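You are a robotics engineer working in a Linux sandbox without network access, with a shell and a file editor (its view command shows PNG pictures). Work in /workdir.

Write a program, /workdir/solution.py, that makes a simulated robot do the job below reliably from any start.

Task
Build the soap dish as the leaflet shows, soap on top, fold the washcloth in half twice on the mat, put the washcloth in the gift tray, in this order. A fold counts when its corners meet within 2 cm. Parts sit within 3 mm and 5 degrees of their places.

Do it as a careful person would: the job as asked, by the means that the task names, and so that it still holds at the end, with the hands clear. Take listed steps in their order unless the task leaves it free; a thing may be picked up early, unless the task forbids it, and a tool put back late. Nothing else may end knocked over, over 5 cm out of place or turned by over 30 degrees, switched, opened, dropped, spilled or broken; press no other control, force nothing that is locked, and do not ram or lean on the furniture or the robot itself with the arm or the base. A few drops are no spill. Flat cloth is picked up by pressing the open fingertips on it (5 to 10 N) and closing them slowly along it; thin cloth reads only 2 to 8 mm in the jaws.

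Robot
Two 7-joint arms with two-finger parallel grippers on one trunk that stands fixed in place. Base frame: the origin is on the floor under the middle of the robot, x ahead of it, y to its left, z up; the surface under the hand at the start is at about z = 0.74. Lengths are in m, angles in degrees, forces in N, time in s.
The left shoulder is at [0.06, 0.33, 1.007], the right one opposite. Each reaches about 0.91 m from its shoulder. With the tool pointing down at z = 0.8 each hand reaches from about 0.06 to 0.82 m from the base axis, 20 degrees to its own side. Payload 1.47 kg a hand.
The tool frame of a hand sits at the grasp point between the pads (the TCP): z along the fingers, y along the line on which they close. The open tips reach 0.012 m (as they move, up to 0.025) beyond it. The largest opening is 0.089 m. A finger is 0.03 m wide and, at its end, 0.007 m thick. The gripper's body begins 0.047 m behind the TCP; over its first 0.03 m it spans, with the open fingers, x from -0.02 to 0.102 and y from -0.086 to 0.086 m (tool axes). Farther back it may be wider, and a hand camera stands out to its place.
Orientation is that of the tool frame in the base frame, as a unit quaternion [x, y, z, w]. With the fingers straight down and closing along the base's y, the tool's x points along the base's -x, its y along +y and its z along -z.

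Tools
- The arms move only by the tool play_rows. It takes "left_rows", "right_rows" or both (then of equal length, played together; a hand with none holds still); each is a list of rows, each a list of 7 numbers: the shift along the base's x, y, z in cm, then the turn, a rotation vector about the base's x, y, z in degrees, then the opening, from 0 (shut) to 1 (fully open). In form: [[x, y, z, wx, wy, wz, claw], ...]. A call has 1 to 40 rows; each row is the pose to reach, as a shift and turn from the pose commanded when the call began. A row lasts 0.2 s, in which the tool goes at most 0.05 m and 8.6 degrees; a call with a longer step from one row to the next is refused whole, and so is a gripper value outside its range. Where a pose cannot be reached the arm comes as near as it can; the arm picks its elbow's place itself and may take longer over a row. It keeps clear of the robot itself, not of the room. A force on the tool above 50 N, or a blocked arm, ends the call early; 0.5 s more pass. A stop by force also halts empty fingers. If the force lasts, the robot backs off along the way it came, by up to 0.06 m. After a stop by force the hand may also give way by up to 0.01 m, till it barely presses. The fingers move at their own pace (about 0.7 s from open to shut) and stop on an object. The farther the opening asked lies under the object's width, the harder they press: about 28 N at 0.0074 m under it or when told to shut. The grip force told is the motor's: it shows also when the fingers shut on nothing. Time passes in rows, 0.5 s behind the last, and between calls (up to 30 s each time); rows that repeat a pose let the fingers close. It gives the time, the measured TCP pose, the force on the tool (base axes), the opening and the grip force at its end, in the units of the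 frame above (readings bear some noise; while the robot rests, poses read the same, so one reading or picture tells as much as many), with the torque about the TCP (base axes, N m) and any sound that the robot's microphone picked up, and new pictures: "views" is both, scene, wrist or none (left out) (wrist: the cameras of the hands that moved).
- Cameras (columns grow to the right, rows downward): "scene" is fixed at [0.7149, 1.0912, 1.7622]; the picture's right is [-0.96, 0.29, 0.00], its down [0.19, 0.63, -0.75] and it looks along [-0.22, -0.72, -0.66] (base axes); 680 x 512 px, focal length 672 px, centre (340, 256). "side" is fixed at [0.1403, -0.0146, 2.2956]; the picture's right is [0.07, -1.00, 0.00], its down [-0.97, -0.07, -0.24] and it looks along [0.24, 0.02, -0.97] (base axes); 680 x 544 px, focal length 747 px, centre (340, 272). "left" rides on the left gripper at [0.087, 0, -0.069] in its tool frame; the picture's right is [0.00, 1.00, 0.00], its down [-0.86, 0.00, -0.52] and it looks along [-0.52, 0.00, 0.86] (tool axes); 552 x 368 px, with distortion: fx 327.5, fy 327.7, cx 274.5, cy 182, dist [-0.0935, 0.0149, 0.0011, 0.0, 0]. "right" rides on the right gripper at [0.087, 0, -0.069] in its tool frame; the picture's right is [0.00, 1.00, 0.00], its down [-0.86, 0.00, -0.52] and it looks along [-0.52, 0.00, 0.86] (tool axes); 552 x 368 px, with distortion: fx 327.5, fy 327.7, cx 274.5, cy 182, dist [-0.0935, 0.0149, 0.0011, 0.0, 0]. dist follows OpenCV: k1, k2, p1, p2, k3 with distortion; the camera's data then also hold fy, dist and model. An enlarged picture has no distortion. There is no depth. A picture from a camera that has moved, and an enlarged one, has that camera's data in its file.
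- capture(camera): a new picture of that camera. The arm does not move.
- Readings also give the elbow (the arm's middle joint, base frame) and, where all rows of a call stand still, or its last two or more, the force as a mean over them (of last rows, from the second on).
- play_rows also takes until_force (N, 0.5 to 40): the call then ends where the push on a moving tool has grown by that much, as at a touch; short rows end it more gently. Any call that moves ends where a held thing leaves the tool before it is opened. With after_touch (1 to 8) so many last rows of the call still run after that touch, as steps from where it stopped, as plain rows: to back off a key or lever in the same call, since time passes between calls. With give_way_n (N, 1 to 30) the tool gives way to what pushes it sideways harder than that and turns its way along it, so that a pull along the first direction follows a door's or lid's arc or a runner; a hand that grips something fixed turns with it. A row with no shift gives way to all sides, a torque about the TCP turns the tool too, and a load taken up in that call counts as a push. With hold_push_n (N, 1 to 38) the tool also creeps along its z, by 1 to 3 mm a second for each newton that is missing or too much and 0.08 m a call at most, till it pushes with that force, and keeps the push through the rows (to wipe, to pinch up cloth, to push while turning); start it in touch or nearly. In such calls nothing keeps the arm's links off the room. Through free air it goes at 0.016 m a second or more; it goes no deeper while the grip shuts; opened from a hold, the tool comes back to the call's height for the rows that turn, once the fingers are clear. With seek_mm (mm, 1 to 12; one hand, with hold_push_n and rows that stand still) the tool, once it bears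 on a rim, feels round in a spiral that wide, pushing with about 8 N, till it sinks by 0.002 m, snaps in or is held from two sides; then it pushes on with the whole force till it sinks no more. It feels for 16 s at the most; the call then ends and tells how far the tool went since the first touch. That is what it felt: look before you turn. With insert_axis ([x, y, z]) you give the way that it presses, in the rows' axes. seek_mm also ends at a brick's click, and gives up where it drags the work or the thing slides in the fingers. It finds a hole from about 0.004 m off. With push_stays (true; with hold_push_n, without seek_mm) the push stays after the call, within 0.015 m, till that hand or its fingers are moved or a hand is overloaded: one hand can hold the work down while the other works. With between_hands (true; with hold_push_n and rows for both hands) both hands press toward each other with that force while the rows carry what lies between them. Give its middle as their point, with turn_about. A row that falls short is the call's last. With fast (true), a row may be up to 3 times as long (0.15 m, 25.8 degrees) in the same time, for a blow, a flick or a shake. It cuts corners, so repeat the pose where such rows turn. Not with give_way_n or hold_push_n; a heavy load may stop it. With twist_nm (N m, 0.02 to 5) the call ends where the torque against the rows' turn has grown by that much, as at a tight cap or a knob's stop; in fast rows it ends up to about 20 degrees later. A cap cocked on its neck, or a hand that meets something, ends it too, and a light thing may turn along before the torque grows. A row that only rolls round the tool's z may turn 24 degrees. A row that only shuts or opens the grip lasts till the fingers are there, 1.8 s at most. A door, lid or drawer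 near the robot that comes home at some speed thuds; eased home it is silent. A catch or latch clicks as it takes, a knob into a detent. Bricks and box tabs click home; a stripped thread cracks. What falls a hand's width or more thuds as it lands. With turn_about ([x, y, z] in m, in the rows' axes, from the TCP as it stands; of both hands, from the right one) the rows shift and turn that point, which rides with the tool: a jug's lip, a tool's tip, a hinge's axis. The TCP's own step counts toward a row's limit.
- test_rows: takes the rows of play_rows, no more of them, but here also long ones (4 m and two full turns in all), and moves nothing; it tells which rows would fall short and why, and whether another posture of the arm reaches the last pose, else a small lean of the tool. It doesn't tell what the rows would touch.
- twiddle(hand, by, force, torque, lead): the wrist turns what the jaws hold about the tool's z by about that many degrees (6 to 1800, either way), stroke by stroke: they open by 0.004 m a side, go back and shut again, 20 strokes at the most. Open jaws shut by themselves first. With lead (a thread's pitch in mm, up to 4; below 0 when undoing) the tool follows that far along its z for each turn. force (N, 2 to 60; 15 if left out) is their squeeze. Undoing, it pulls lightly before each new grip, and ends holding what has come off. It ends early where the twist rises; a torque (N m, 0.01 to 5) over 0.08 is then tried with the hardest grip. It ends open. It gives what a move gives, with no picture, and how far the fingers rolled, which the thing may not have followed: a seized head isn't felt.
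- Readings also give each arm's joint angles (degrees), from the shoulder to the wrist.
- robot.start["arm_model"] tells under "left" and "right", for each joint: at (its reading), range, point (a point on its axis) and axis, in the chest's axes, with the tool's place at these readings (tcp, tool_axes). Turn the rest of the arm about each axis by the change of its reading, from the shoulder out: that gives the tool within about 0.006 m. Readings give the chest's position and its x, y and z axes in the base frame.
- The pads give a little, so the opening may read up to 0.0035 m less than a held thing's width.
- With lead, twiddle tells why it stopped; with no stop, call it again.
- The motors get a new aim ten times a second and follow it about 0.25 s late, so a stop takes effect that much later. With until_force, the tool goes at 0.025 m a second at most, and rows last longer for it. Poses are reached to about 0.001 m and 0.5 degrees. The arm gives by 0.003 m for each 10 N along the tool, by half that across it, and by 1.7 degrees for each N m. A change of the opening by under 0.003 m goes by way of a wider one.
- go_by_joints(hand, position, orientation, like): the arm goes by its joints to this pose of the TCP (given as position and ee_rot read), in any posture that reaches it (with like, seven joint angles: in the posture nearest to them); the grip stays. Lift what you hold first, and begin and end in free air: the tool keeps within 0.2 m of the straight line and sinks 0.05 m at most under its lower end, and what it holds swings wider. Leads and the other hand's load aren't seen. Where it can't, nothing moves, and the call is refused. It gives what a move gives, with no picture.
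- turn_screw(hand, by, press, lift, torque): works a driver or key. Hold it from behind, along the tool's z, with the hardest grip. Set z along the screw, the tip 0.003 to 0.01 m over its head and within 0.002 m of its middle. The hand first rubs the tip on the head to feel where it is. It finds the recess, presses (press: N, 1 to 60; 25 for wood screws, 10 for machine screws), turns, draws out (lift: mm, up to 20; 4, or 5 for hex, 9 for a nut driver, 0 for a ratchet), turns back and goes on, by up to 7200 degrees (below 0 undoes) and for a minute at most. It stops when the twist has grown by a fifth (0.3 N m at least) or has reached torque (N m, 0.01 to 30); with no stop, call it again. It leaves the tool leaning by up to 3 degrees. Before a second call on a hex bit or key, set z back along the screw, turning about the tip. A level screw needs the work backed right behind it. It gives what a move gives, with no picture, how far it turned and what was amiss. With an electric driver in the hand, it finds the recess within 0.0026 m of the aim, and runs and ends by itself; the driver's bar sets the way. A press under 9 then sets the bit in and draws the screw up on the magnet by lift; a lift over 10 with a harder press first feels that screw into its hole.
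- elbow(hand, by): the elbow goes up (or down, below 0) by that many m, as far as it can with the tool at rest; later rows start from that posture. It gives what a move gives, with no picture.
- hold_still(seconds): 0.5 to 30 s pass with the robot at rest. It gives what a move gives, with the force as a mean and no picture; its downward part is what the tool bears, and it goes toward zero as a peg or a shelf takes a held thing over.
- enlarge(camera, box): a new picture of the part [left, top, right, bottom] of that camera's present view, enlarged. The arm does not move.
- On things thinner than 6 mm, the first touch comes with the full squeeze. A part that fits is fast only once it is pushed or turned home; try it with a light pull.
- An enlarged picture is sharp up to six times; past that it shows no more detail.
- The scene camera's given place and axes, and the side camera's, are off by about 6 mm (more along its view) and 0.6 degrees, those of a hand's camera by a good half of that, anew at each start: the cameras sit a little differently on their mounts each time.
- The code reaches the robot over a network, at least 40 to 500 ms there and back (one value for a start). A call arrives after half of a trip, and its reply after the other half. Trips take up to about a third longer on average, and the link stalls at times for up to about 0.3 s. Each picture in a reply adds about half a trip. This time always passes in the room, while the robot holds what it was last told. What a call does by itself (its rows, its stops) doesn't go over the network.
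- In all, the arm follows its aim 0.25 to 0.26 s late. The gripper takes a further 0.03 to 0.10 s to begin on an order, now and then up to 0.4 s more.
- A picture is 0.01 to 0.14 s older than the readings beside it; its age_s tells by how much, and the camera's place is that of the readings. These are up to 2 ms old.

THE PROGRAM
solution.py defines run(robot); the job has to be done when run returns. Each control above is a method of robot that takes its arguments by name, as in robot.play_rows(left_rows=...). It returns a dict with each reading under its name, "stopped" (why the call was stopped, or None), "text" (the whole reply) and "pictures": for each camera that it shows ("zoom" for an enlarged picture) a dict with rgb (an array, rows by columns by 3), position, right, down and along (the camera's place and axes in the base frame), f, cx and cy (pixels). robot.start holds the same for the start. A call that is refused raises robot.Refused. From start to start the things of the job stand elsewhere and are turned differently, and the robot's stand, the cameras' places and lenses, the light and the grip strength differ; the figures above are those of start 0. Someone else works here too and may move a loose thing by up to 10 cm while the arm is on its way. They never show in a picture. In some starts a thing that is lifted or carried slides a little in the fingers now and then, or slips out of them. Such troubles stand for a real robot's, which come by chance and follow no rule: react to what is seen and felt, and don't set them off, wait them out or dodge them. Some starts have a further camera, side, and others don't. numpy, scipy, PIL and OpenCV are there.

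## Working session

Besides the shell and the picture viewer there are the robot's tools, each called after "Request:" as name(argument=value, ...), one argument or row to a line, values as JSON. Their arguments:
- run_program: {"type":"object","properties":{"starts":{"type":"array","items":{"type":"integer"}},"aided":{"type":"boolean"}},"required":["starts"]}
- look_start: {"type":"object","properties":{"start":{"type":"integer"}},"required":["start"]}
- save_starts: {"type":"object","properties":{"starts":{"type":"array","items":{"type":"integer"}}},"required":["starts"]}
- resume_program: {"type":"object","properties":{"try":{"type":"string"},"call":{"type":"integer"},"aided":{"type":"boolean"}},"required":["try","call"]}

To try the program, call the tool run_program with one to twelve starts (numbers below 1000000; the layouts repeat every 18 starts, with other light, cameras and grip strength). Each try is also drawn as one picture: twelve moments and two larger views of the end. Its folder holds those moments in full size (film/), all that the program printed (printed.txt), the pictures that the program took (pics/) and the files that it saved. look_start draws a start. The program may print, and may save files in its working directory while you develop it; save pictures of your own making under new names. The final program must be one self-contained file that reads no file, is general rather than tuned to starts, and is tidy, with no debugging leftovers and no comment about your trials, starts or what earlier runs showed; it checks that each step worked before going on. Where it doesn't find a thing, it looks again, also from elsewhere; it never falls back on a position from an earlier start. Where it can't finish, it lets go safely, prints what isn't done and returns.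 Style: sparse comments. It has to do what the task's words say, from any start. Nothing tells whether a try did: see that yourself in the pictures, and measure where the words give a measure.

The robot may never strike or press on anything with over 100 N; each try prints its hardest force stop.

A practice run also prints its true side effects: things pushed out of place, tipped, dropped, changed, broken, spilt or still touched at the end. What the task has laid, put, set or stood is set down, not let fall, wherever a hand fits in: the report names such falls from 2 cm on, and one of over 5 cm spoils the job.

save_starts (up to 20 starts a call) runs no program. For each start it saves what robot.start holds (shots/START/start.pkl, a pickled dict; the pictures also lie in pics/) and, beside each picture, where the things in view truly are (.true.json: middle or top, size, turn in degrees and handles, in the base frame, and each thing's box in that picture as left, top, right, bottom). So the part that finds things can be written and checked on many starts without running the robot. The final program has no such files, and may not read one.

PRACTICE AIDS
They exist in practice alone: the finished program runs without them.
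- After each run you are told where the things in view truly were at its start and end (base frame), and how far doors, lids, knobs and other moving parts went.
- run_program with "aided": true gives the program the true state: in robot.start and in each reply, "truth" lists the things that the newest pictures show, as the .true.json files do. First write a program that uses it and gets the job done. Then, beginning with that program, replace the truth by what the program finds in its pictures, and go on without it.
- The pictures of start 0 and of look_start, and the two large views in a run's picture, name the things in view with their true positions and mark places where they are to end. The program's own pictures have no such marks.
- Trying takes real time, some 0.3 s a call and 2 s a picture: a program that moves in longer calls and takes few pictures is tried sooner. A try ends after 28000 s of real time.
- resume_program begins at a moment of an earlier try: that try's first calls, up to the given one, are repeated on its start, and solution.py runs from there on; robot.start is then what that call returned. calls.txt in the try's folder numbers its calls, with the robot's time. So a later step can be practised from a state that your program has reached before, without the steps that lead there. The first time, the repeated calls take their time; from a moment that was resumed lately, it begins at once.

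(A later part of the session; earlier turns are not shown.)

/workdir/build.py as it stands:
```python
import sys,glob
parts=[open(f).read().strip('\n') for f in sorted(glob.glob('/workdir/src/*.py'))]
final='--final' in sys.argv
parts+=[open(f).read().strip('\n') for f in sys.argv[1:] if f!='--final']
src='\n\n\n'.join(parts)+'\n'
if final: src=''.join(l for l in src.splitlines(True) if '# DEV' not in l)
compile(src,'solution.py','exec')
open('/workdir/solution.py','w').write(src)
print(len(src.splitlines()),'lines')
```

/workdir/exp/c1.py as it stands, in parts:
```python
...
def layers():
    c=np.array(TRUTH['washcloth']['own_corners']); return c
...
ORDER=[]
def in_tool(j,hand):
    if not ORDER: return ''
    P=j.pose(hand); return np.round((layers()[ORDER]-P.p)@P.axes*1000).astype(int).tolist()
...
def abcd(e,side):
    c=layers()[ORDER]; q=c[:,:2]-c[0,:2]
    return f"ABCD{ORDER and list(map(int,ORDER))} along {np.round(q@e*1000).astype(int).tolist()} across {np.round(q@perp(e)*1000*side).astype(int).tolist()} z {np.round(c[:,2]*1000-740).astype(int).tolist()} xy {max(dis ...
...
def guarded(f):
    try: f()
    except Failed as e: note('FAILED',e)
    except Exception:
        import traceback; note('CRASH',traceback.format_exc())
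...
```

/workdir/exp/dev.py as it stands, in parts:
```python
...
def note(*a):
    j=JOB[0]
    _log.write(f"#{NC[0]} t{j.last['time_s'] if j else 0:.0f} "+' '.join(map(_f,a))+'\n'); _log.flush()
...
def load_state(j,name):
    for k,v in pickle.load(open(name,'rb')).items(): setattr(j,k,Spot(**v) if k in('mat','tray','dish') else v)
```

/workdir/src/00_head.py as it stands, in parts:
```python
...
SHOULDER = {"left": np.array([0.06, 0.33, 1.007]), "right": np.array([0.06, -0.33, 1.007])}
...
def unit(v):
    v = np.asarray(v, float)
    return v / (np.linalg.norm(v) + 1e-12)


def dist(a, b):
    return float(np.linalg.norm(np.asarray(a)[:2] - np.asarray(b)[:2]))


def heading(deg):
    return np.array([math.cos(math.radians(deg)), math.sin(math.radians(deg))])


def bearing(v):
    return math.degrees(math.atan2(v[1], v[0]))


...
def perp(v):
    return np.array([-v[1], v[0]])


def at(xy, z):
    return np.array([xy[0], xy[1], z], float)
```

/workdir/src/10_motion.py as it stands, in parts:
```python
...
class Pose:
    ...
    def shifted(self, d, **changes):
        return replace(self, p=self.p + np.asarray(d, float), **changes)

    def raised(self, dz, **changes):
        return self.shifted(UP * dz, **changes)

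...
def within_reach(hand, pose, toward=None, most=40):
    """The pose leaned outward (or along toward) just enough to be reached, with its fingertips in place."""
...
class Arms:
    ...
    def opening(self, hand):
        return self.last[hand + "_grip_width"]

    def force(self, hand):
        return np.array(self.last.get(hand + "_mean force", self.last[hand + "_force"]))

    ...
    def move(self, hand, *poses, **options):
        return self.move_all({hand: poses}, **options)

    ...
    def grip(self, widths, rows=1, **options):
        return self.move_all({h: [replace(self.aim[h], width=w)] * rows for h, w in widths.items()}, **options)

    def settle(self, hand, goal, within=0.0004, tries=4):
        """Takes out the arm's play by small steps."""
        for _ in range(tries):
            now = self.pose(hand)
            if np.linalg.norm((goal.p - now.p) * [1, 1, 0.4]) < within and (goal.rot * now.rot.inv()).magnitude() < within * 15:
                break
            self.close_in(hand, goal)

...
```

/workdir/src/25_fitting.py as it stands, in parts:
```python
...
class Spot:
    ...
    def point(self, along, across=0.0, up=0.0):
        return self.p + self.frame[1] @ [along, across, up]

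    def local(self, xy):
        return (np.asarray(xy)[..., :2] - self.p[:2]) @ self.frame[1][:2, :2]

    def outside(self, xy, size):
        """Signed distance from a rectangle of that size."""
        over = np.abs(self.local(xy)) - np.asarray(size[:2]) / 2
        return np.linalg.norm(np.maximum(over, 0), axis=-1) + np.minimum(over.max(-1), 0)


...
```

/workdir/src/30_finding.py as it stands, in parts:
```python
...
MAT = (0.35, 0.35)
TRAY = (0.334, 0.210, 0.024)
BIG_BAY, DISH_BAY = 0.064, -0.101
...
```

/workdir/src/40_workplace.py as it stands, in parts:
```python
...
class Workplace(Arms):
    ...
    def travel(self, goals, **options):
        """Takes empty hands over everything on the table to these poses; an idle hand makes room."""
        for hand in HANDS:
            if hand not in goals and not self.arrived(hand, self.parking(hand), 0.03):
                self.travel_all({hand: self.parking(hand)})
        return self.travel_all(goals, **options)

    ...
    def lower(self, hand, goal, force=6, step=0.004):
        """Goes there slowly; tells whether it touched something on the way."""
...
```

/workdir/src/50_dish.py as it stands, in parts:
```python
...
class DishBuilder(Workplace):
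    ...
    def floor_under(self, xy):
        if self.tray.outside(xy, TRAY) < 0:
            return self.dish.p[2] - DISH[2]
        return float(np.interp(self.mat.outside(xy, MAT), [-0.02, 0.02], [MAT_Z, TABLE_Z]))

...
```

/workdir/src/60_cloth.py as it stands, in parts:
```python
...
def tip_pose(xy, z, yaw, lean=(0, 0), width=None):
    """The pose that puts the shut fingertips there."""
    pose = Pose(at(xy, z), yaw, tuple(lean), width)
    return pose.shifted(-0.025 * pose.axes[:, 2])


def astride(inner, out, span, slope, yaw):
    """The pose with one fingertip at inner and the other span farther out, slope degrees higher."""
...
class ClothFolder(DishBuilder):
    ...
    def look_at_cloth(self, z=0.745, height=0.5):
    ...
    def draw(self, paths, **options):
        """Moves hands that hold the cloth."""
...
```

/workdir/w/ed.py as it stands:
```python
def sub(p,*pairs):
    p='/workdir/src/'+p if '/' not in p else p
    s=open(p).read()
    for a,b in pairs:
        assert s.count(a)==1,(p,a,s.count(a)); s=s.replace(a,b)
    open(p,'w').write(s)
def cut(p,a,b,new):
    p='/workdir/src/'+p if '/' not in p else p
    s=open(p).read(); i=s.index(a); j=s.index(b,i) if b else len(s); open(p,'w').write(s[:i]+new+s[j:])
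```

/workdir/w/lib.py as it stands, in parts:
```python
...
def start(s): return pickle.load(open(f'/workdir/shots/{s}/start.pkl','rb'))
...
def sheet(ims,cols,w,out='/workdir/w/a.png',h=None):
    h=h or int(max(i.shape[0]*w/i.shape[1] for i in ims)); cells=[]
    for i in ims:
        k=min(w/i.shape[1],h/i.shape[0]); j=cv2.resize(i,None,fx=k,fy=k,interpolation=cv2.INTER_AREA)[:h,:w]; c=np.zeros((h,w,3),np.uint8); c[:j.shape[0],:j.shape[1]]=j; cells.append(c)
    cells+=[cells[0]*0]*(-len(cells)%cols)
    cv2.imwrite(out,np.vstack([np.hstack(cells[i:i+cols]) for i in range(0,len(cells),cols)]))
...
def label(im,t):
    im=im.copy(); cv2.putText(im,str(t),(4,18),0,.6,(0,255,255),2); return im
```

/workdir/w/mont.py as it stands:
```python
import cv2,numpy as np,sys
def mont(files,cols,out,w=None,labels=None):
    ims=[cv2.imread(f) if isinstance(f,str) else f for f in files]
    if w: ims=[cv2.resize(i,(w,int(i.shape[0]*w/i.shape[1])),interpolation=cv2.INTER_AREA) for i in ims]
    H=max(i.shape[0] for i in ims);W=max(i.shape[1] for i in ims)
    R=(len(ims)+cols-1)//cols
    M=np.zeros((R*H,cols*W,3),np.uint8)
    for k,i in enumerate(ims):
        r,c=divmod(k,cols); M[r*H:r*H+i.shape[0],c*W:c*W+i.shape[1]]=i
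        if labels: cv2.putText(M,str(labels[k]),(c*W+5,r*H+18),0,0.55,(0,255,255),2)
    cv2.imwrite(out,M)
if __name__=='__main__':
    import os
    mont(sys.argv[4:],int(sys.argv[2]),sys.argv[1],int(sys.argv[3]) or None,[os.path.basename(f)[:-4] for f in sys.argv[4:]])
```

```bash
cd /workdir
cat > exp/c4.py <<'E'
def variant():
    L=open('/workdir/w/queue.txt').read().strip().split('\n'); open('/workdir/w/queue.txt','w').write('\n'.join(L[1:]))
    res('==',L[0]); return eval(L[0])
def res(*a):
    note(*a); open('/workdir/w/results.txt','a').write(os.path.basename(os.getcwd())[:3]+' '+' '.join(map(_f,a))+'\n')
def scoop(edge,out,yaw,depth,rise,gap,pushed,last):
    def pose(span,a=None):
        a=-math.degrees(math.asin(rise/(span+0.007))) if a is None else a
        return astride(edge+at(-out*depth,rise),out,span,a,yaw)
    a0=-math.degrees(math.asin(rise/(pushed+0.007)))
    return [pose(s) for s in np.linspace(depth+gap,pushed,7)],[pose(pushed*(1-t)+0.0005,a0+(last-a0)*min(1,t*1.3)) for t in np.linspace(0,1,8)[1:]]
def load_share(j,h):
    P=j.pose(h); return np.round(j.force(h),0), round(float((np.array(j.last[h+'_ft_torque'])@P.axes)[0]),2)
def yz(j,h): return [q[1:] for q in in_tool(j,h)]
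def run(robot):
    j=ClothFolder(robot); JOB[0]=j; V=variant()
    load_state(j,'/workdir/runs/031_start5/state.pkl')
    for t in robot.start['truth']: TRUTH[t['name']]=t
    ORDER[:]=[2,1,0,3]; side=-1; h='right'
    def f():
        c=layers(); k=c[:,:2].mean(0); out=heading(180); d=V['d']; inset=V.get('inset',.03)
        edge=k+np.array([0,inset]); yaw=90
        res('mat edge',j.mat.outside(edge,MAT)*1000,j.mat,edge)
        skim,roll=scoop(at(edge,j.floor_under(edge)),out,yaw,d,V.get('rise',.0135),0.01,d-V.get('push',.008),V.get('last',-10))
        j.travel({h:skim[0].raised(0.08)})
        j.move(h,skim[0].raised(0.025),skim[0].raised(0.025),step=0.025); j.settle(h,skim[0].raised(0.025),0.0007,2)
        j.lower(h,j.aim[h].raised(-0.035),6)
        off=j.aim[h].p-skim[0].p; res('touch',off*1000,load_share(j,h))
        path=skim+roll; i0=0
        for i in V.get('phases',(6,9,13)):
            off=j.aim[h].p-path[i0].p
            j.move(h,*[q.shifted(off*[0,0,1]) for q in path[i0+1:i+1]],turn=8,hold_push_n=V.get('f',7),views='wrist'); i0=i
            res(round(j.opening(h)*1000,1),round(dist(j.pose(h).lean,(0,0))),'dz',round((j.pose(h).p[2]-path[i].p[2])*1000,1),load_share(j,h),yz(j,h),j.last['stopped'] and j.last['stopped'][:90])
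        j.grip({h:0}); hold=edge-out*d
        j.move(h,*[tip_pose(hold-out*b,z,yaw,-out*l) for b,z,l in((0.005,0.79,10),(0.04,0.86,10),(0.07,0.92,10))],step=0.025,views='wrist'); res('lift',j.opening(h),in_tool(j,h))
        bay=j.tray.point(BIG_BAY)[:2]; L=V.get('lay',25)
        way=max((heading(j.tray.yaw+90*q) for q in range(1,4) if q!=0),key=lambda w:w@unit(SHOULDER[h][:2]-bay)); note('way',way,j.tray)
        end=bay+way*(0.082-d)+perp(way)*(0.075-inset); y=bearing(way)-90
        P=[within_reach(h,tip_pose(end+way*u,z,y,-way*l),most=40-l) for u,z,l in((-0.14,0.93,10),(-0.135,0.9,15),(-0.1,0.855,L),(-0.02,0.778,L),(0,0.762,L))]
        j.draw({h:P[:1]*3},step=0.03,views='wrist'); j.draw({h:P[1:]},step=0.015,views='wrist'); res('laid',in_tool(j,h))
        j.move(h,*[P[-1].shifted(at(way*u,up),width=w) for u,up,w in((0.006,0.0,0.02),(0.014,0.004,0.03),(0.03,0.018,0.03),(0.04,0.07,0.03))],step=0.012)
        j.cloth_at=bay; j.look_at_cloth(0.758,0.3); res('IN TRAY',abcd(perp(way),1),j.tray.local(layers().mean(0))*1000)
    guarded(f)
E
python3 build.py exp/dev.py exp/c1.py exp/c4.py; cat > w/queue.txt <<'E'
dict(d=.04,inset=.03)
dict(d=.03,inset=.03)
E
: > w/results.txt; grep -n "BAY\|^TRAY" src/30_finding.py | head
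```

```text
1913 lines
5:TRAY = (0.334, 0.210, 0.024)
6:BIG_BAY, DISH_BAY = 0.064, -0.101
25:TRAY_RIM = np.concatenate([rim(corners, spacing=0.005) for corners in (
26:    rectangle(TRAY), rectangle((0.196, 0.2), (BIG_BAY, 0))[::-1], rectangle((0.123, 0.2), (DISH_BAY, 0))[::-1])])
89:    return Spot(at(tray.point(DISH_BAY), 0.761), tray.yaw + 90)
```

Request:
resume_program(
  try="031_start5",
  call=243,
  aided=true,
)

```text
start 5: the program ran to its end; ended at 577 s after 16 calls; force stops 0; side effects: none; picture: runs/033_start5/film.png
truly, at the start (base frame, m): slat middle [0.549, 0.333, 0.748], turned -30.0 degrees; slat middle [0.603, 0.409, 0.748], turned 98.0 degrees; slat middle [0.59, 0.093, 0.75], turned 67.0 degrees; slat middle [0.697, 0.184, 0.748], turned -82.0 degrees; slat middle [0.7, 0.006, 0.75], turned -164.0 degrees; slat middle [0.589, -0.109, 0.75], turned 158.0 degrees; orange soap middle [0.666, -0.334, 0.758], turned -161.0 degrees; washcloth middle [0.805, 0.324, 0.757], its own corners [[0.824, 0.32, 0.743], [0.865, 0.211, 0.743], [0.677, 0.343, 0.743], [0.857, 0.486, 0.744]], 42% lying open; mat top [0.712, -0.04, 0.742], turned 90.0 degrees; gift tray inside top [0.666, -0.334, 0.745], turned 27.0 degrees
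truly, at the end (base frame, m): slat middle [0.711, -0.498, 0.762], turned -153.0 degrees; slat middle [0.688, -0.51, 0.762], turned 27.0 degrees; slat middle [0.757, -0.474, 0.762], turned 27.0 degrees; slat middle [0.734, -0.486, 0.762], turned -153.0 degrees; slat middle [0.804, -0.451, 0.762], turned -153.0 degrees; slat middle [0.78, -0.462, 0.762], turned 27.0 degrees; orange soap middle [0.746, -0.48, 0.783], turned -153.0 degrees; washcloth middle [0.685, -0.346, 0.763], its own corners [[0.628, -0.439, 0.753], [0.633, -0.423, 0.75], [0.656, -0.422, 0.748], [0.62, -0.425, 0.765]], 23% lying open; mat top [0.712, -0.04, 0.742], turned 90.0 degrees; gift tray inside top [0.667, -0.334, 0.745], turned 27.0 degrees; gift tray middle [0.696, -0.391, 0.753], turned -153.0 degrees; soap dish middle [0.746, -0.48, 0.752], turned -153.0 degrees
```

Request:
resume_program(
  try="031_start5",
  call=243,
  aided=true,
)

```text
start 5: the program ran to its end; ended at 575 s after 15 calls; force stops 0; side effects: none; picture: runs/034_start5/film.png
truly, at the start (base frame, m): slat middle [0.549, 0.333, 0.748], turned -30.0 degrees; slat middle [0.603, 0.409, 0.748], turned 98.0 degrees; slat middle [0.59, 0.093, 0.75], turned 67.0 degrees; slat middle [0.697, 0.184, 0.748], turned -82.0 degrees; slat middle [0.7, 0.006, 0.75], turned -164.0 degrees; slat middle [0.589, -0.109, 0.75], turned 158.0 degrees; orange soap middle [0.666, -0.334, 0.758], turned -161.0 degrees; washcloth middle [0.805, 0.324, 0.757], its own corners [[0.824, 0.32, 0.743], [0.865, 0.211, 0.743], [0.677, 0.343, 0.743], [0.857, 0.486, 0.744]], 42% lying open; mat top [0.712, -0.04, 0.742], turned 90.0 degrees; gift tray inside top [0.666, -0.334, 0.745], turned 27.0 degrees
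truly, at the end (base frame, m): slat middle [0.71, -0.498, 0.762], turned -153.0 degrees; slat middle [0.687, -0.51, 0.762], turned 27.0 degrees; slat middle [0.757, -0.474, 0.762], turned 27.0 degrees; slat middle [0.734, -0.486, 0.762], turned -153.0 degrees; slat middle [0.803, -0.451, 0.762], turned -153.0 degrees; slat middle [0.78, -0.462, 0.762], turned 27.0 degrees; orange soap middle [0.745, -0.48, 0.783], turned -153.0 degrees; washcloth middle [0.681, -0.347, 0.76], its own corners [[0.629, -0.439, 0.759], [0.628, -0.428, 0.753], [0.642, -0.43, 0.748], [0.622, -0.426, 0.771]], 25% lying open; mat top [0.712, -0.04, 0.742], turned 90.0 degrees; gift tray inside top [0.665, -0.335, 0.745], turned 28.0 degrees; gift tray middle [0.695, -0.391, 0.753], turned -152.0 degrees; soap dish middle [0.745, -0.48, 0.752], turned -153.0 degrees
```

```bash
cd /workdir; cat w/results.txt; grep -h -A8 "CRASH\|FAILED" runs/03[34]*/log.txt
```

```text
033 == dict(d=.04,inset=.03)
033 mat edge -0.132 <712.7,-39.3,742.0 y0.3 s1.00> [0.5385 -0.1552]
033 touch [0.8872 1.25 0.4796] [[-1 -1 3] 0.07]
033 35.4 19 dz -0.5 [[-12 -2 9] -0.36] [[15 23] [15 14] [16 6] [6 -5]] None
033 19.6 16 dz 3.7 [[-0 2 2] 0.11] [[6 19] [5 12] [9 0] [-8 -9]] None
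033 13.7 10 dz 3.3 [[-5 2 6] -0.09] [[6 22] [5 13] [8 -4] [-5 -10]] None
033 lift 0.0137 [[28 6 22] [21 5 12] [30 9 -3] [20 -4 -9]]
033 laid [[29 8 29] [24 4 14] [30 0 -4] [20 -2 -10]]
033 IN TRAY ABCD[2, 1, 0, 3] along [0, -10, 2, -14] across [0, -21, -33, -33] z [8, 10, 13, 25] xy 36 top 0.79 [-4.838 71.45]
034 == dict(d=.03,inset=.03)
034 mat edge -0.132 <712.7,-39.3,742.0 y0.3 s1.00> [0.5385 -0.1552]
034 touch [1.47 1.05 0.7183] [[-1 -0 3] 0.06]
034 24.6 26 dz 0.2 [[-12 0 11] -0.36] [[12 24] [11 16] [11 8] [1 -1]] None
034 13.3 19 dz 3.1 [[-3 -0 4] -0.06] [[12 19] [5 9] [3 -2] [-6 -4]] None
034 9.5 10 dz 2.2 [[-5 0 7] -0.03] [[9 19] [5 9] [3 -2] [-3 -4]] None
034 lift 0.0094 [[30 10 21] [27 4 8] [34 3 -3] [22 -4 -4]]
034 laid [[29 13 25] [26 5 8] [34 3 -2] [21 -3 -5]]
034 IN TRAY ABCD[2, 1, 0, 3] along [0, -8, 2, -13] across [0, -12, -16, -16] z [8, 13, 19, 31] xy 20 top 0.781 [-6.124 76.61]
```

```bash
cd /workdir && cat > w/t23.py <<'E'
"""t23.py cols RUN...: every picture of these runs, a row each"""
exec(open('/workdir/w/lib.py').read())
cols=int(sys.argv[1]); ims=[]
for run in sys.argv[2:]:
    F=sorted(glob.glob(f'runs/{run}/pics/*_right.png')+glob.glob(f'runs/{run}/pics/*_left.png'))[-cols:]
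    row=[label(cv2.imread(f),run[:3]+' '+os.path.basename(f)[:3]) for f in F]; ims+=(row+[row[0]*0]*cols)[:cols]
n=cols if cols<5 else (cols+1)//2
sheet(ims,n,1650//n)
E
python3 w/t23.py 8 033_start5 034_start5
```

```text
(no output)
```

View /workdir/w/a.png

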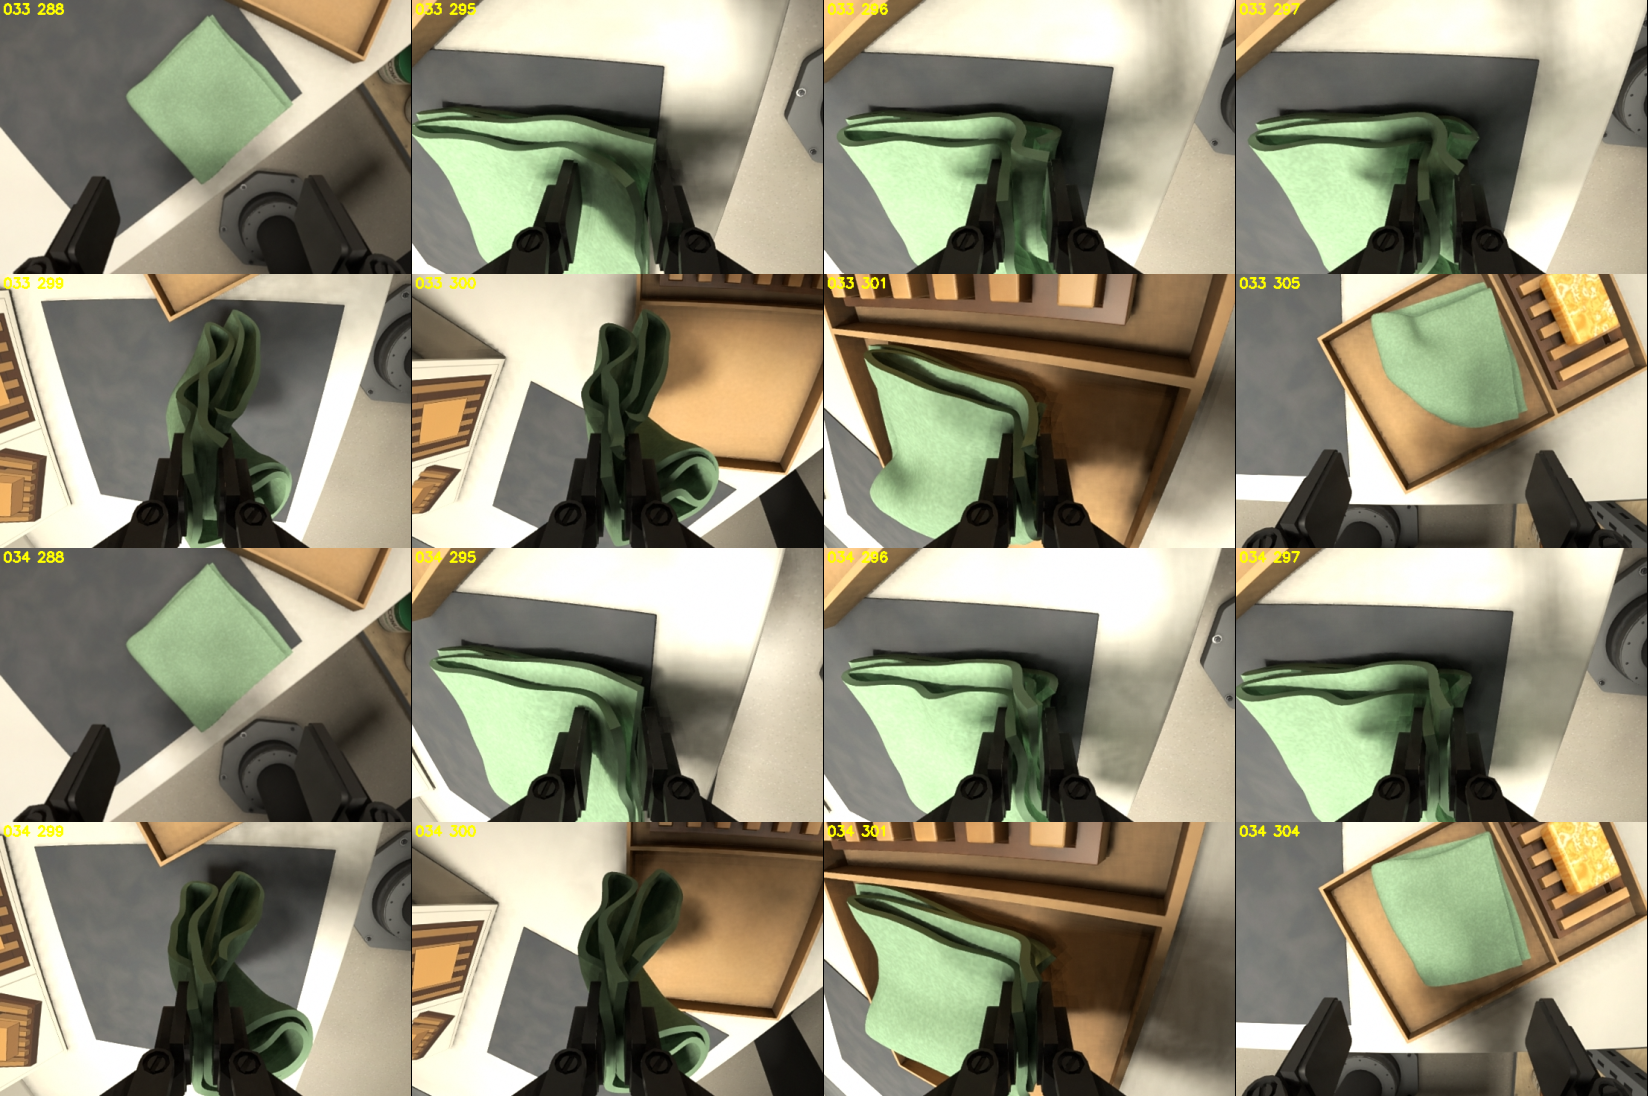

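```bash
cd /workdir && cat > w/queue.txt <<'E'
dict(d=.03,inset=.07,lay=10,phases=(6,13))
dict(d=.028,inset=.05,lay=5,last=-15,phases=(6,13))
E
: > w/results.txt
```

```text
(no output)
```

Request:
resume_program(
  try="031_start5",
  call=243,
  aided=true,
)

```text
start 5: the program ran to its end; ended at 573 s after 14 calls; force stops 0; side effects: none; picture: runs/035_start5/film.png
truly, at the start (base frame, m): slat middle [0.549, 0.333, 0.748], turned -30.0 degrees; slat middle [0.603, 0.409, 0.748], turned 98.0 degrees; slat middle [0.59, 0.093, 0.75], turned 67.0 degrees; slat middle [0.697, 0.184, 0.748], turned -82.0 degrees; slat middle [0.7, 0.006, 0.75], turned -164.0 degrees; slat middle [0.589, -0.109, 0.75], turned 158.0 degrees; orange soap middle [0.666, -0.334, 0.758], turned -161.0 degrees; washcloth middle [0.805, 0.324, 0.757], its own corners [[0.824, 0.32, 0.743], [0.865, 0.211, 0.743], [0.677, 0.343, 0.743], [0.857, 0.486, 0.744]], 42% lying open; mat top [0.712, -0.04, 0.742], turned 90.0 degrees; gift tray inside top [0.666, -0.334, 0.745], turned 27.0 degrees
truly, at the end (base frame, m): slat middle [0.711, -0.498, 0.762], turned -153.0 degrees; slat middle [0.688, -0.51, 0.762], turned 27.0 degrees; slat middle [0.758, -0.474, 0.762], turned 27.0 degrees; slat middle [0.734, -0.486, 0.762], turned -153.0 degrees; slat middle [0.804, -0.451, 0.762], turned -153.0 degrees; slat middle [0.78, -0.462, 0.762], turned 27.0 degrees; orange soap middle [0.746, -0.48, 0.783], turned -153.0 degrees; washcloth middle [0.66, -0.337, 0.759], its own corners [[0.635, -0.439, 0.75], [0.63, -0.428, 0.748], [0.658, -0.41, 0.749], [0.627, -0.429, 0.762]], 26% lying open; mat top [0.712, -0.04, 0.742], turned 90.0 degrees; gift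 tray inside top [0.667, -0.334, 0.745], turned 27.0 degrees; gift tray middle [0.696, -0.391, 0.753], turned -153.0 degrees; soap dish middle [0.746, -0.48, 0.752], turned -153.0 degrees
```

Request:
resume_program(
  try="031_start5",
  call=243,
  aided=true,
)

```text
start 5: the program ran to its end; ended at 573 s after 14 calls; force stops 0; side effects: none; picture: runs/036_start5/film.png
truly, at the start (base frame, m): slat middle [0.549, 0.333, 0.748], turned -30.0 degrees; slat middle [0.603, 0.409, 0.748], turned 98.0 degrees; slat middle [0.59, 0.093, 0.75], turned 67.0 degrees; slat middle [0.697, 0.184, 0.748], turned -82.0 degrees; slat middle [0.7, 0.006, 0.75], turned -164.0 degrees; slat middle [0.589, -0.109, 0.75], turned 158.0 degrees; orange soap middle [0.666, -0.334, 0.758], turned -161.0 degrees; washcloth middle [0.805, 0.324, 0.757], its own corners [[0.824, 0.32, 0.743], [0.865, 0.211, 0.743], [0.677, 0.343, 0.743], [0.857, 0.486, 0.744]], 42% lying open; mat top [0.712, -0.04, 0.742], turned 90.0 degrees; gift tray inside top [0.666, -0.334, 0.745], turned 27.0 degrees
truly, at the end (base frame, m): slat middle [0.711, -0.498, 0.762], turned -153.0 degrees; slat middle [0.688, -0.51, 0.762], turned 27.0 degrees; slat middle [0.757, -0.474, 0.762], turned 27.0 degrees; slat middle [0.734, -0.486, 0.762], turned -153.0 degrees; slat middle [0.804, -0.451, 0.762], turned -153.0 degrees; slat middle [0.78, -0.462, 0.762], turned 27.0 degrees; orange soap middle [0.746, -0.48, 0.783], turned -153.0 degrees; washcloth middle [0.665, -0.343, 0.758], its own corners [[0.633, -0.444, 0.759], [0.626, -0.436, 0.753], [0.647, -0.428, 0.748], [0.626, -0.432, 0.773]], 26% lying open; mat top [0.712, -0.04, 0.742], turned 90.0 degrees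; gift tray inside top [0.667, -0.334, 0.745], turned 27.0 degrees; gift tray middle [0.696, -0.391, 0.753], turned -153.0 degrees; soap dish middle [0.746, -0.48, 0.752], turned -153.0 degrees
```

```bash
cd /workdir; cat w/results.txt; grep -h -A8 "CRASH\|FAILED" runs/03[56]*/log.txt; python3 w/t23.py 4 035_start5 036_start5
```

```text
035 == dict(d=.03,inset=.07,lay=10,phases=(6,13))
035 mat edge -0.347 <712.7,-39.3,742.0 y0.3 s1.00> [0.5385 -0.1152]
035 touch [0.6702 0.45 0.2076] [[-0 -0 4] 0.09]
035 25.1 27 dz 0.1 [[-14 -0 11] -0.45] [[13 23] [15 15] [13 10] [5 -1]] None
035 8.8 11 dz 1 [[-2 3 4] 0.02] [[33 24] [24 4] [18 -4] [2 -11]] None
035 lift 0.0088 [[56 31 21] [57 13 5] [73 6 -2] [60 -6 -8]]
035 laid [[58 -7 40] [58 22 17] [72 15 0] [58 5 -8]]
035 IN TRAY ABCD[2, 1, 0, 3] along [0, 3, 15, 3] across [0, -33, -34, -36] z [9, 8, 10, 22] xy 37 top 0.779 [-5.656 68.22]
036 == dict(d=.028,inset=.05,lay=5,last=-15,phases=(6,13))
036 mat edge -0.2395 <712.7,-39.3,742.0 y0.3 s1.00> [0.5385 -0.1352]
036 touch [1.104 1.15 0.161] [[-2 1 4] 0.06]
036 23 29 dz 0.1 [[-15 -1 12] -0.42] [[11 24] [13 14] [10 8] [2 -2]] None
036 9 16 dz 4.4 [[-2 2 5] 0.02] [[25 21] [6 5] [-3 -2] [-13 -5]] None
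036 lift 0.0086 [[39 26 17] [45 5 7] [55 -1 1] [40 -12 -5]]
036 laid [[47 8 39] [45 12 10] [57 6 5] [41 -9 -4]]
036 IN TRAY ABCD[2, 1, 0, 3] along [0, -2, 8, -6] across [0, -22, -20, -21] z [8, 13, 19, 33] xy 22 top 0.782 [-11.16 76.1]
```

View /workdir/w/a.png

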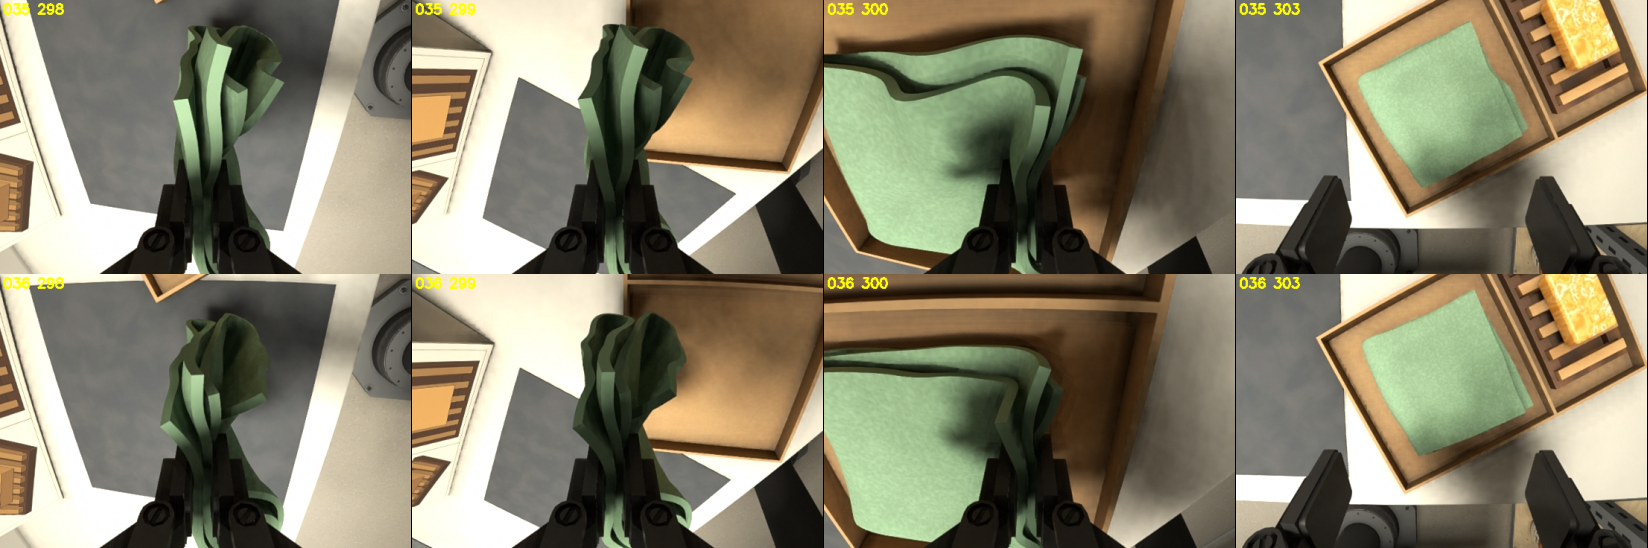

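```bash
cd /workdir && ls runs/036_start5/pics | head -30; python3 - <<'E'
exec(open('/workdir/w/lib.py').read())
ims=[]
for run,ns in (('034',(295,296,297)),('036',(295,296,300))):
    for n in ns:
        f=glob.glob(f'runs/{run}_start5/pics/{n}_right.png')
        if f: ims.append(label(cv2.resize(cv2.imread(f[0])[90:330,110:410],None,fx=2,fy=2,interpolation=cv2.INTER_CUBIC),f'{run} {n}'))
sheet(ims,3,560)
E
```

```text
288_left.json
288_left.png
295_right.json
295_right.png
296_right.json
296_right.png
298_right.json
298_right.png
299_right.json
299_right.png
300_right.json
300_right.png
303_right.json
303_right.png
```

View /workdir/w/a.png

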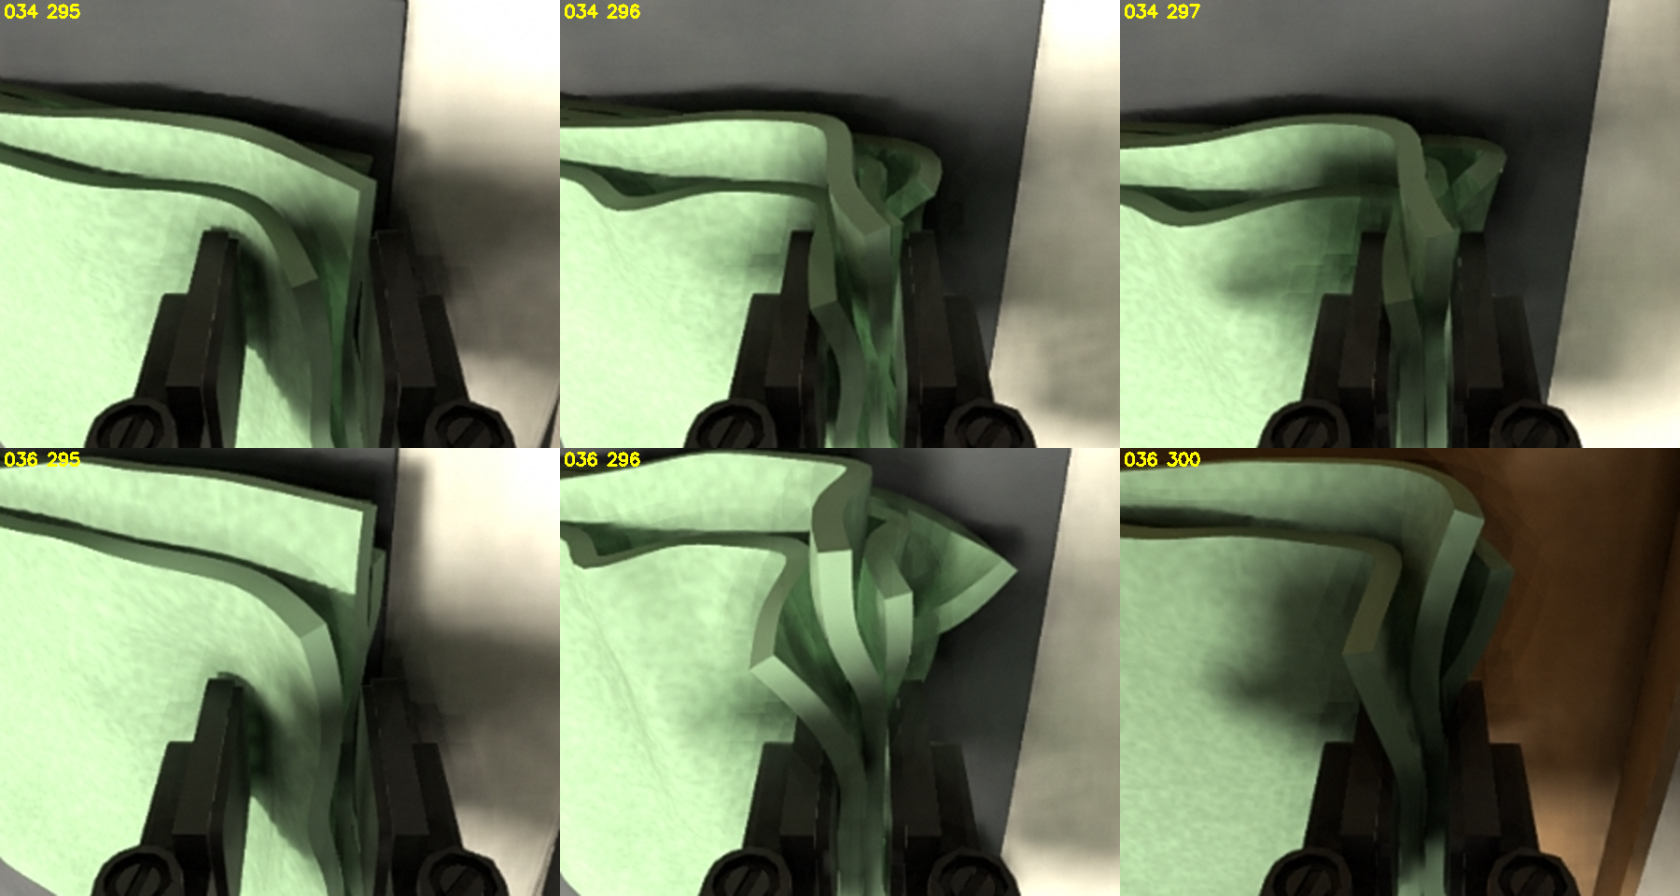

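```bash
cd /workdir && cat exp/e11.py | head -40; for r in 022 023 024; do cat runs/${r}_start0/log.txt | cut -c1-200 | head -14; done
```

```text
def run(robot):
    V=variant()
    A=Arms(robot); s=robot.start
    c=cl(s); X=np.array([1.,0]); Y=np.array([0,1.]); h='right'
    pts=cloth_pts(View(s['pictures']['left'],width=MAX_OPEN),[.53,.04])
    mid=pts[np.abs(pts[:,0]-0.535)<0.02]; base=np.array([V.get('x',0.53),np.percentile(mid[:,1],0.3)]); print(base,pts.min(0),pts.max(0))
    res('before',abcd(c,Y))
    park(A,'left')
    out=-Y; yaw=180; d=V.get('d',0.03)
    push,rest=edge_path2(base,out,d,0,yaw,V.get('roll',15),V.get('r1',0.02),gap=0.01,zi=0.752)
    P=push[0]
    A.move(h,A.aim[h].level(max(0.83,A.aim[h].p[2])),P.level(0.83),P.level(0.83),step=0.07,turn=20,fast=True); A.move(h,P.raised(0.025),P.raised(0.025),step=0.025)
    A.move(h,A.aim[h].raised(-0.035),step=0.004,until_force=5); st(A,h,'touch')
    off=A.aim[h].p-P.p; print(off)
    r=A.move(h,*[q.shifted(off) for q in push[1:]+rest],turn=8,hold_push_n=6,views='wrist')
    res('w',A.opening(h),abcd(cl(r),Y))
    def way(xy,z,yaw,lean,w=0):
        P=Pose(at(xy,z),yaw,tuple(lean),w); return P.shifted(-0.025*P.axes[:,2])
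    g=base-out*d
    r=A.move(h,way(g+Y*0.01,0.80,180,(0,0)),way(g+Y*0.05,0.87,180,(0,0)),way(g+Y*0.07,0.93,180,(0,0)),step=0.025,views='both'); res('hang',spread(cl(r)))
    T=np.array([0.611,-0.426]); e=heading(-105); y2=180-15; end=T+e*(0.078-d); lean=-e*V.get('lean',0); drop=0.125; z0=0.746+drop
    prof=[(-(drop-0.03)-0.09,z0+0.04),(-(drop-0.03)-0.01,z0-0.03),(-0.012,0.772),(0,0.762)]
    W=[way(end+e*u,z,y2,lean) for u,z in prof]
    r=A.move(h,W[0].level(0.96),W[0],W[0],step=0.03,views='wrist'); cl(r)
    r=A.move(h,*W[1:],step=0.015,views='wrist'); res('laid',abcd(cl(r),-e))
    a=A.aim[h]
    r=A.move(h,replace(a,width=0.03),a.shifted(at(e*0.02,0.004),width=0.03),a.shifted(at(e*0.03,0.07),width=0.03),step=0.012); st(A,h)
    r,v=look(A,h,T,0.25); res('look',abcd(cl(r),-e))
 cloth [[0.466, 0.114, 0.746], [0.467, 0.114, 0.763], [0.463, 0.126, 0.756], [0.462, 0.115, 0.752]] open 0.26 top 0.774 d01 d23 d02 d13 d03 d12 [0.017, 0.012, 0.016, 0.012, 0.007, 0.014]
[ 0.53  -0.038] [ 0.44  -0.039] [0.61  0.126]
[   77s t=275.2] touch right p=[ 0.5311 -0.0333  0.7738] yaw=180.0 lean=[-0.1 13.6] w=0.0401 F=[-1.0, -0.7, 2.8] q=[57.1, 33.4, -30.1, 111.8, 45.6, 40.3, -3.6] stop=stopped in row 8 (right hand): the 
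[ 0.0011    -0.0003604  0.0033441]
 cloth [[0.466, 0.114, 0.746], [0.466, 0.11, 0.764], [0.463, 0.126, 0.756], [0.462, 0.115, 0.752]] open 0.24 top 0.781 d01 d23 d02 d13 d03 d12 [0.018, 0.012, 0.016, 0.014, 0.007, 0.018]
 cloth [[0.466, 0.082, 0.776], [0.472, 0.099, 0.799], [0.476, 0.096, 0.774], [0.465, 0.089, 0.776]] open 0.09 top 0.943 d01 d23 d02 d13 d03 d12 [0.029, 0.013, 0.017, 0.026, 0.007, 0.025]
 cloth [[0.583, -0.284, 0.754], [0.596, -0.266, 0.777], [0.599, -0.275, 0.751], [0.584, -0.278, 0.753]] open 0.09 top 0.925 d01 d23 d02 d13 d03 d12 [0.032, 0.015, 0.019, 0.029, 0.006, 0.028]
 cloth [[0.578, -0.315, 0.757], [0.588, -0.329, 0.769], [0.598, -0.314, 0.768], [0.582, -0.316, 0.765]] open 0.26 top 0.778 d01 d23 d02 d13 d03 d12 [0.021, 0.016, 0.023, 0.015, 0.009, 0.018]
[  152s t=291.9]  right p=[ 0.5895 -0.5016  0.8516] yaw=165.2 lean=[-0.2 -0.3] w=0.0298 F=[0.5, 0.5, 0.0] q=[23.4, 33.2, -48.2, 104.1, 29.1, 56.1, -22.2] stop=None
 cloth [[0.579, -0.315, 0.755], [0.583, -0.337, 0.767], [0.599, -0.314, 0.768], [0.582, -0.316, 0.762]] open 0.28 top 0.781 d01 d23 d02 d13 d03 d12 [0.025, 0.018, 0.024, 0.022, 0.008, 0.028]
 cloth [[0.466, 0.114, 0.746], [0.467, 0.114, 0.763], [0.463, 0.126, 0.756], [0.462, 0.115, 0.752]] open 0.26 top 0.774 d01 d23 d02 d13 d03 d12 [0.017, 0.012, 0.016, 0.012, 0.007, 0.014]
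[ 0.53  -0.038] [ 0.44  -0.039] [0.61  0.126]
[   12s t=275.4] touch right p=[ 0.5312 -0.033   0.7734] yaw=179.9 lean=[ 0.1 13.6] w=0.0401 F=[-1.6, -0.8, 3.2] q=[57.2, 33.4, -29.9, 112.0, 45.5, 39.9, -3.5] stop=stopped in row 8 (right hand): the 
[ 1.20000000e-03 -6.03995442e-05  2.94410360e-03]
 cloth [[0.466, 0.114, 0.746], [0.466, 0.109, 0.764], [0.463, 0.126, 0.757], [0.463, 0.115, 0.752]] open 0.24 top 0.781 d01 d23 d02 d13 d03 d12 [0.019, 0.012, 0.017, 0.014, 0.007, 0.019]
 cloth [[0.46, 0.076, 0.777], [0.471, 0.092, 0.799], [0.468, 0.09, 0.775], [0.46, 0.083, 0.776]] open 0.09 top 0.943 d01 d23 d02 d13 d03 d12 [0.029, 0.011, 0.016, 0.027, 0.007, 0.024]
 cloth [[0.581, -0.289, 0.759], [0.602, -0.267, 0.788], [0.6, -0.273, 0.759], [0.588, -0.285, 0.757]] open 0.1 top 0.927 d01 d23 d02 d13 d03 d12 [0.042, 0.017, 0.025, 0.038, 0.008, 0.03]
 cloth [[0.571, -0.315, 0.755], [0.585, -0.332, 0.769], [0.593, -0.312, 0.768], [0.579, -0.315, 0.765]] open 0.27 top 0.788 d01 d23 d02 d13 d03 d12 [0.026, 0.015, 0.026, 0.018, 0.013, 0.022]
[   79s t=292.0]  right p=[ 0.5882 -0.5149  0.855 ] yaw=164.8 lean=[ 8.1 29.2] w=0.0302 F=[0.5, 0.5, 0.1] q=[4.6, 38.4, -44.6, 95.5, 55.6, 78.5, -44.2] stop=None
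 cloth [[0.571, -0.315, 0.755], [0.585, -0.332, 0.769], [0.593, -0.312, 0.768], [0.579, -0.315, 0.765]] open 0.28 top 0.782 d01 d23 d02 d13 d03 d12 [0.026, 0.015, 0.026, 0.018, 0.013, 0.022]
 cloth [[0.466, 0.114, 0.746], [0.467, 0.114, 0.763], [0.463, 0.126, 0.756], [0.462, 0.115, 0.752]] open 0.26 top 0.774 d01 d23 d02 d13 d03 d12 [0.017, 0.012, 0.016, 0.012, 0.007, 0.014]
[   13s t=275.7] touch right p=[0.4701 0.1122 0.7709] yaw=-135.1 lean=[ 7.7 -7.8] w=0.0564 F=[-1.1, -1.1, 3.6] q=[64.3, 41.6, -16.9, 93.4, 0.5, 47.4, 6.1] stop=stopped in row 9 (right hand): the force
[-0.00044714  0.00099714  0.00211274]
 cloth [[0.492, 0.089, 0.762], [0.505, 0.079, 0.781], [0.501, 0.089, 0.773], [0.493, 0.083, 0.771]] open 0.24 top 0.781 d01 d23 d02 d13 d03 d12 [0.025, 0.01, 0.014, 0.016, 0.011, 0.013]
 cloth [[0.545, 0.031, 0.953], [0.55, 0.029, 0.979], [0.551, 0.034, 0.966], [0.543, 0.029, 0.963]] open 0.12 top 0.979 d01 d23 d02 d13 d03 d12 [0.027, 0.01, 0.015, 0.017, 0.01, 0.014]
 cloth [[0.688, -0.568, 0.951], [0.691, -0.571, 0.976], [0.694, -0.566, 0.963], [0.685, -0.57, 0.96]] open 0.12 top 0.976 d01 d23 d02 d13 d03 d12 [0.025, 0.01, 0.014, 0.017, 0.01, 0.014]
 cloth [[0.576, -0.366, 0.769], [0.572, -0.356, 0.795], [0.579, -0.357, 0.781], [0.571, -0.363, 0.777]] open 0.25 top 0.795 d01 d23 d02 d13 d03 d12 [0.028, 0.011, 0.015, 0.019, 0.01, 0.016]
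[   85s t=294.1]  right p=[ 0.5528 -0.3222  0.8599] yaw=-149.9 lean=[ 15.1 -26.3] w=0.0253 F=[0.5, -0.2, 0.4] q=[70.3, 17.4, -62.4, 131.9, -25.4, 31.7, 1.2] stop=None
 cloth [[0.57, -0.353, 0.748], [0.56, -0.345, 0.766], [0.566, -0.336, 0.757], [0.563, -0.348, 0.754]] open 0.27 top 0.777 d01 d23 d02 d13 d03 d12 [0.022, 0.013, 0.02, 0.013, 0.01, 0.014]
```

```bash
cd /workdir && python3 - <<'E'
exec(open('/workdir/w/ed.py').read())
sub('/workdir/exp/c4.py',("P=[within_reach(h,tip_pose(end+way*u,z,y,-way*l),most=40-l) for u,z,l in((-0.14,0.93,10),(-0.135,0.9,15),(-0.1,0.855,L),(-0.02,0.778,L),(0,0.762,L))]",
"go=heading(bearing(way)+V.get('dir',40)); P=[within_reach(h,tip_pose(end+go*u,z,y,-way*l),most=40-l) for u,z,l in((-0.2,0.96,10),(-0.19,0.935,10),(-0.14,0.875,10),(-0.02,0.778,L),(0,0.762,L))]"),
("(0.07,0.92,10)","(0.07,0.95,10)"),("hold-out*b,z,yaw","hold-heading(bearing(out)+45)*b,z,yaw"),("V.get('phases',(6,9,13))","V.get('phases',(6,13))"))
E
python3 build.py exp/dev.py exp/c1.py exp/c4.py; cat > w/queue.txt <<'E'
dict(d=.033,inset=.013,lay=0,last=15,push=.005)
dict(d=.03,inset=.013,lay=0,last=-10,push=.008)
E
: > w/results.txt
```

```text
1913 lines
```

Request:
resume_program(
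  try="031_start5",
  call=243,
  aided=true,
)

```text
start 5: the program ran to its end; ended at 575 s after 14 calls; force stops 0; side effects: none; picture: runs/037_start5/film.png
truly, at the start (base frame, m): slat middle [0.549, 0.333, 0.748], turned -30.0 degrees; slat middle [0.603, 0.409, 0.748], turned 98.0 degrees; slat middle [0.59, 0.093, 0.75], turned 67.0 degrees; slat middle [0.697, 0.184, 0.748], turned -82.0 degrees; slat middle [0.7, 0.006, 0.75], turned -164.0 degrees; slat middle [0.589, -0.109, 0.75], turned 158.0 degrees; orange soap middle [0.666, -0.334, 0.758], turned -161.0 degrees; washcloth middle [0.805, 0.324, 0.757], its own corners [[0.824, 0.32, 0.743], [0.865, 0.211, 0.743], [0.677, 0.343, 0.743], [0.857, 0.486, 0.744]], 42% lying open; mat top [0.712, -0.04, 0.742], turned 90.0 degrees; gift tray inside top [0.666, -0.334, 0.745], turned 27.0 degrees
truly, at the end (base frame, m): slat middle [0.711, -0.498, 0.762], turned -153.0 degrees; slat middle [0.688, -0.51, 0.762], turned 27.0 degrees; slat middle [0.758, -0.474, 0.762], turned 27.0 degrees; slat middle [0.734, -0.486, 0.762], turned -153.0 degrees; slat middle [0.804, -0.451, 0.762], turned -153.0 degrees; slat middle [0.78, -0.462, 0.762], turned 27.0 degrees; orange soap middle [0.746, -0.48, 0.783], turned -153.0 degrees; washcloth middle [0.663, -0.339, 0.76], its own corners [[0.635, -0.442, 0.759], [0.631, -0.433, 0.754], [0.644, -0.432, 0.748], [0.625, -0.431, 0.77]], 26% lying open; mat top [0.712, -0.04, 0.742], turned 90.0 degrees; gift tray inside top [0.667, -0.334, 0.745], turned 27.0 degrees; gift tray middle [0.696, -0.391, 0.753], turned -153.0 degrees; soap dish middle [0.746, -0.48, 0.752], turned -153.0 degrees
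```

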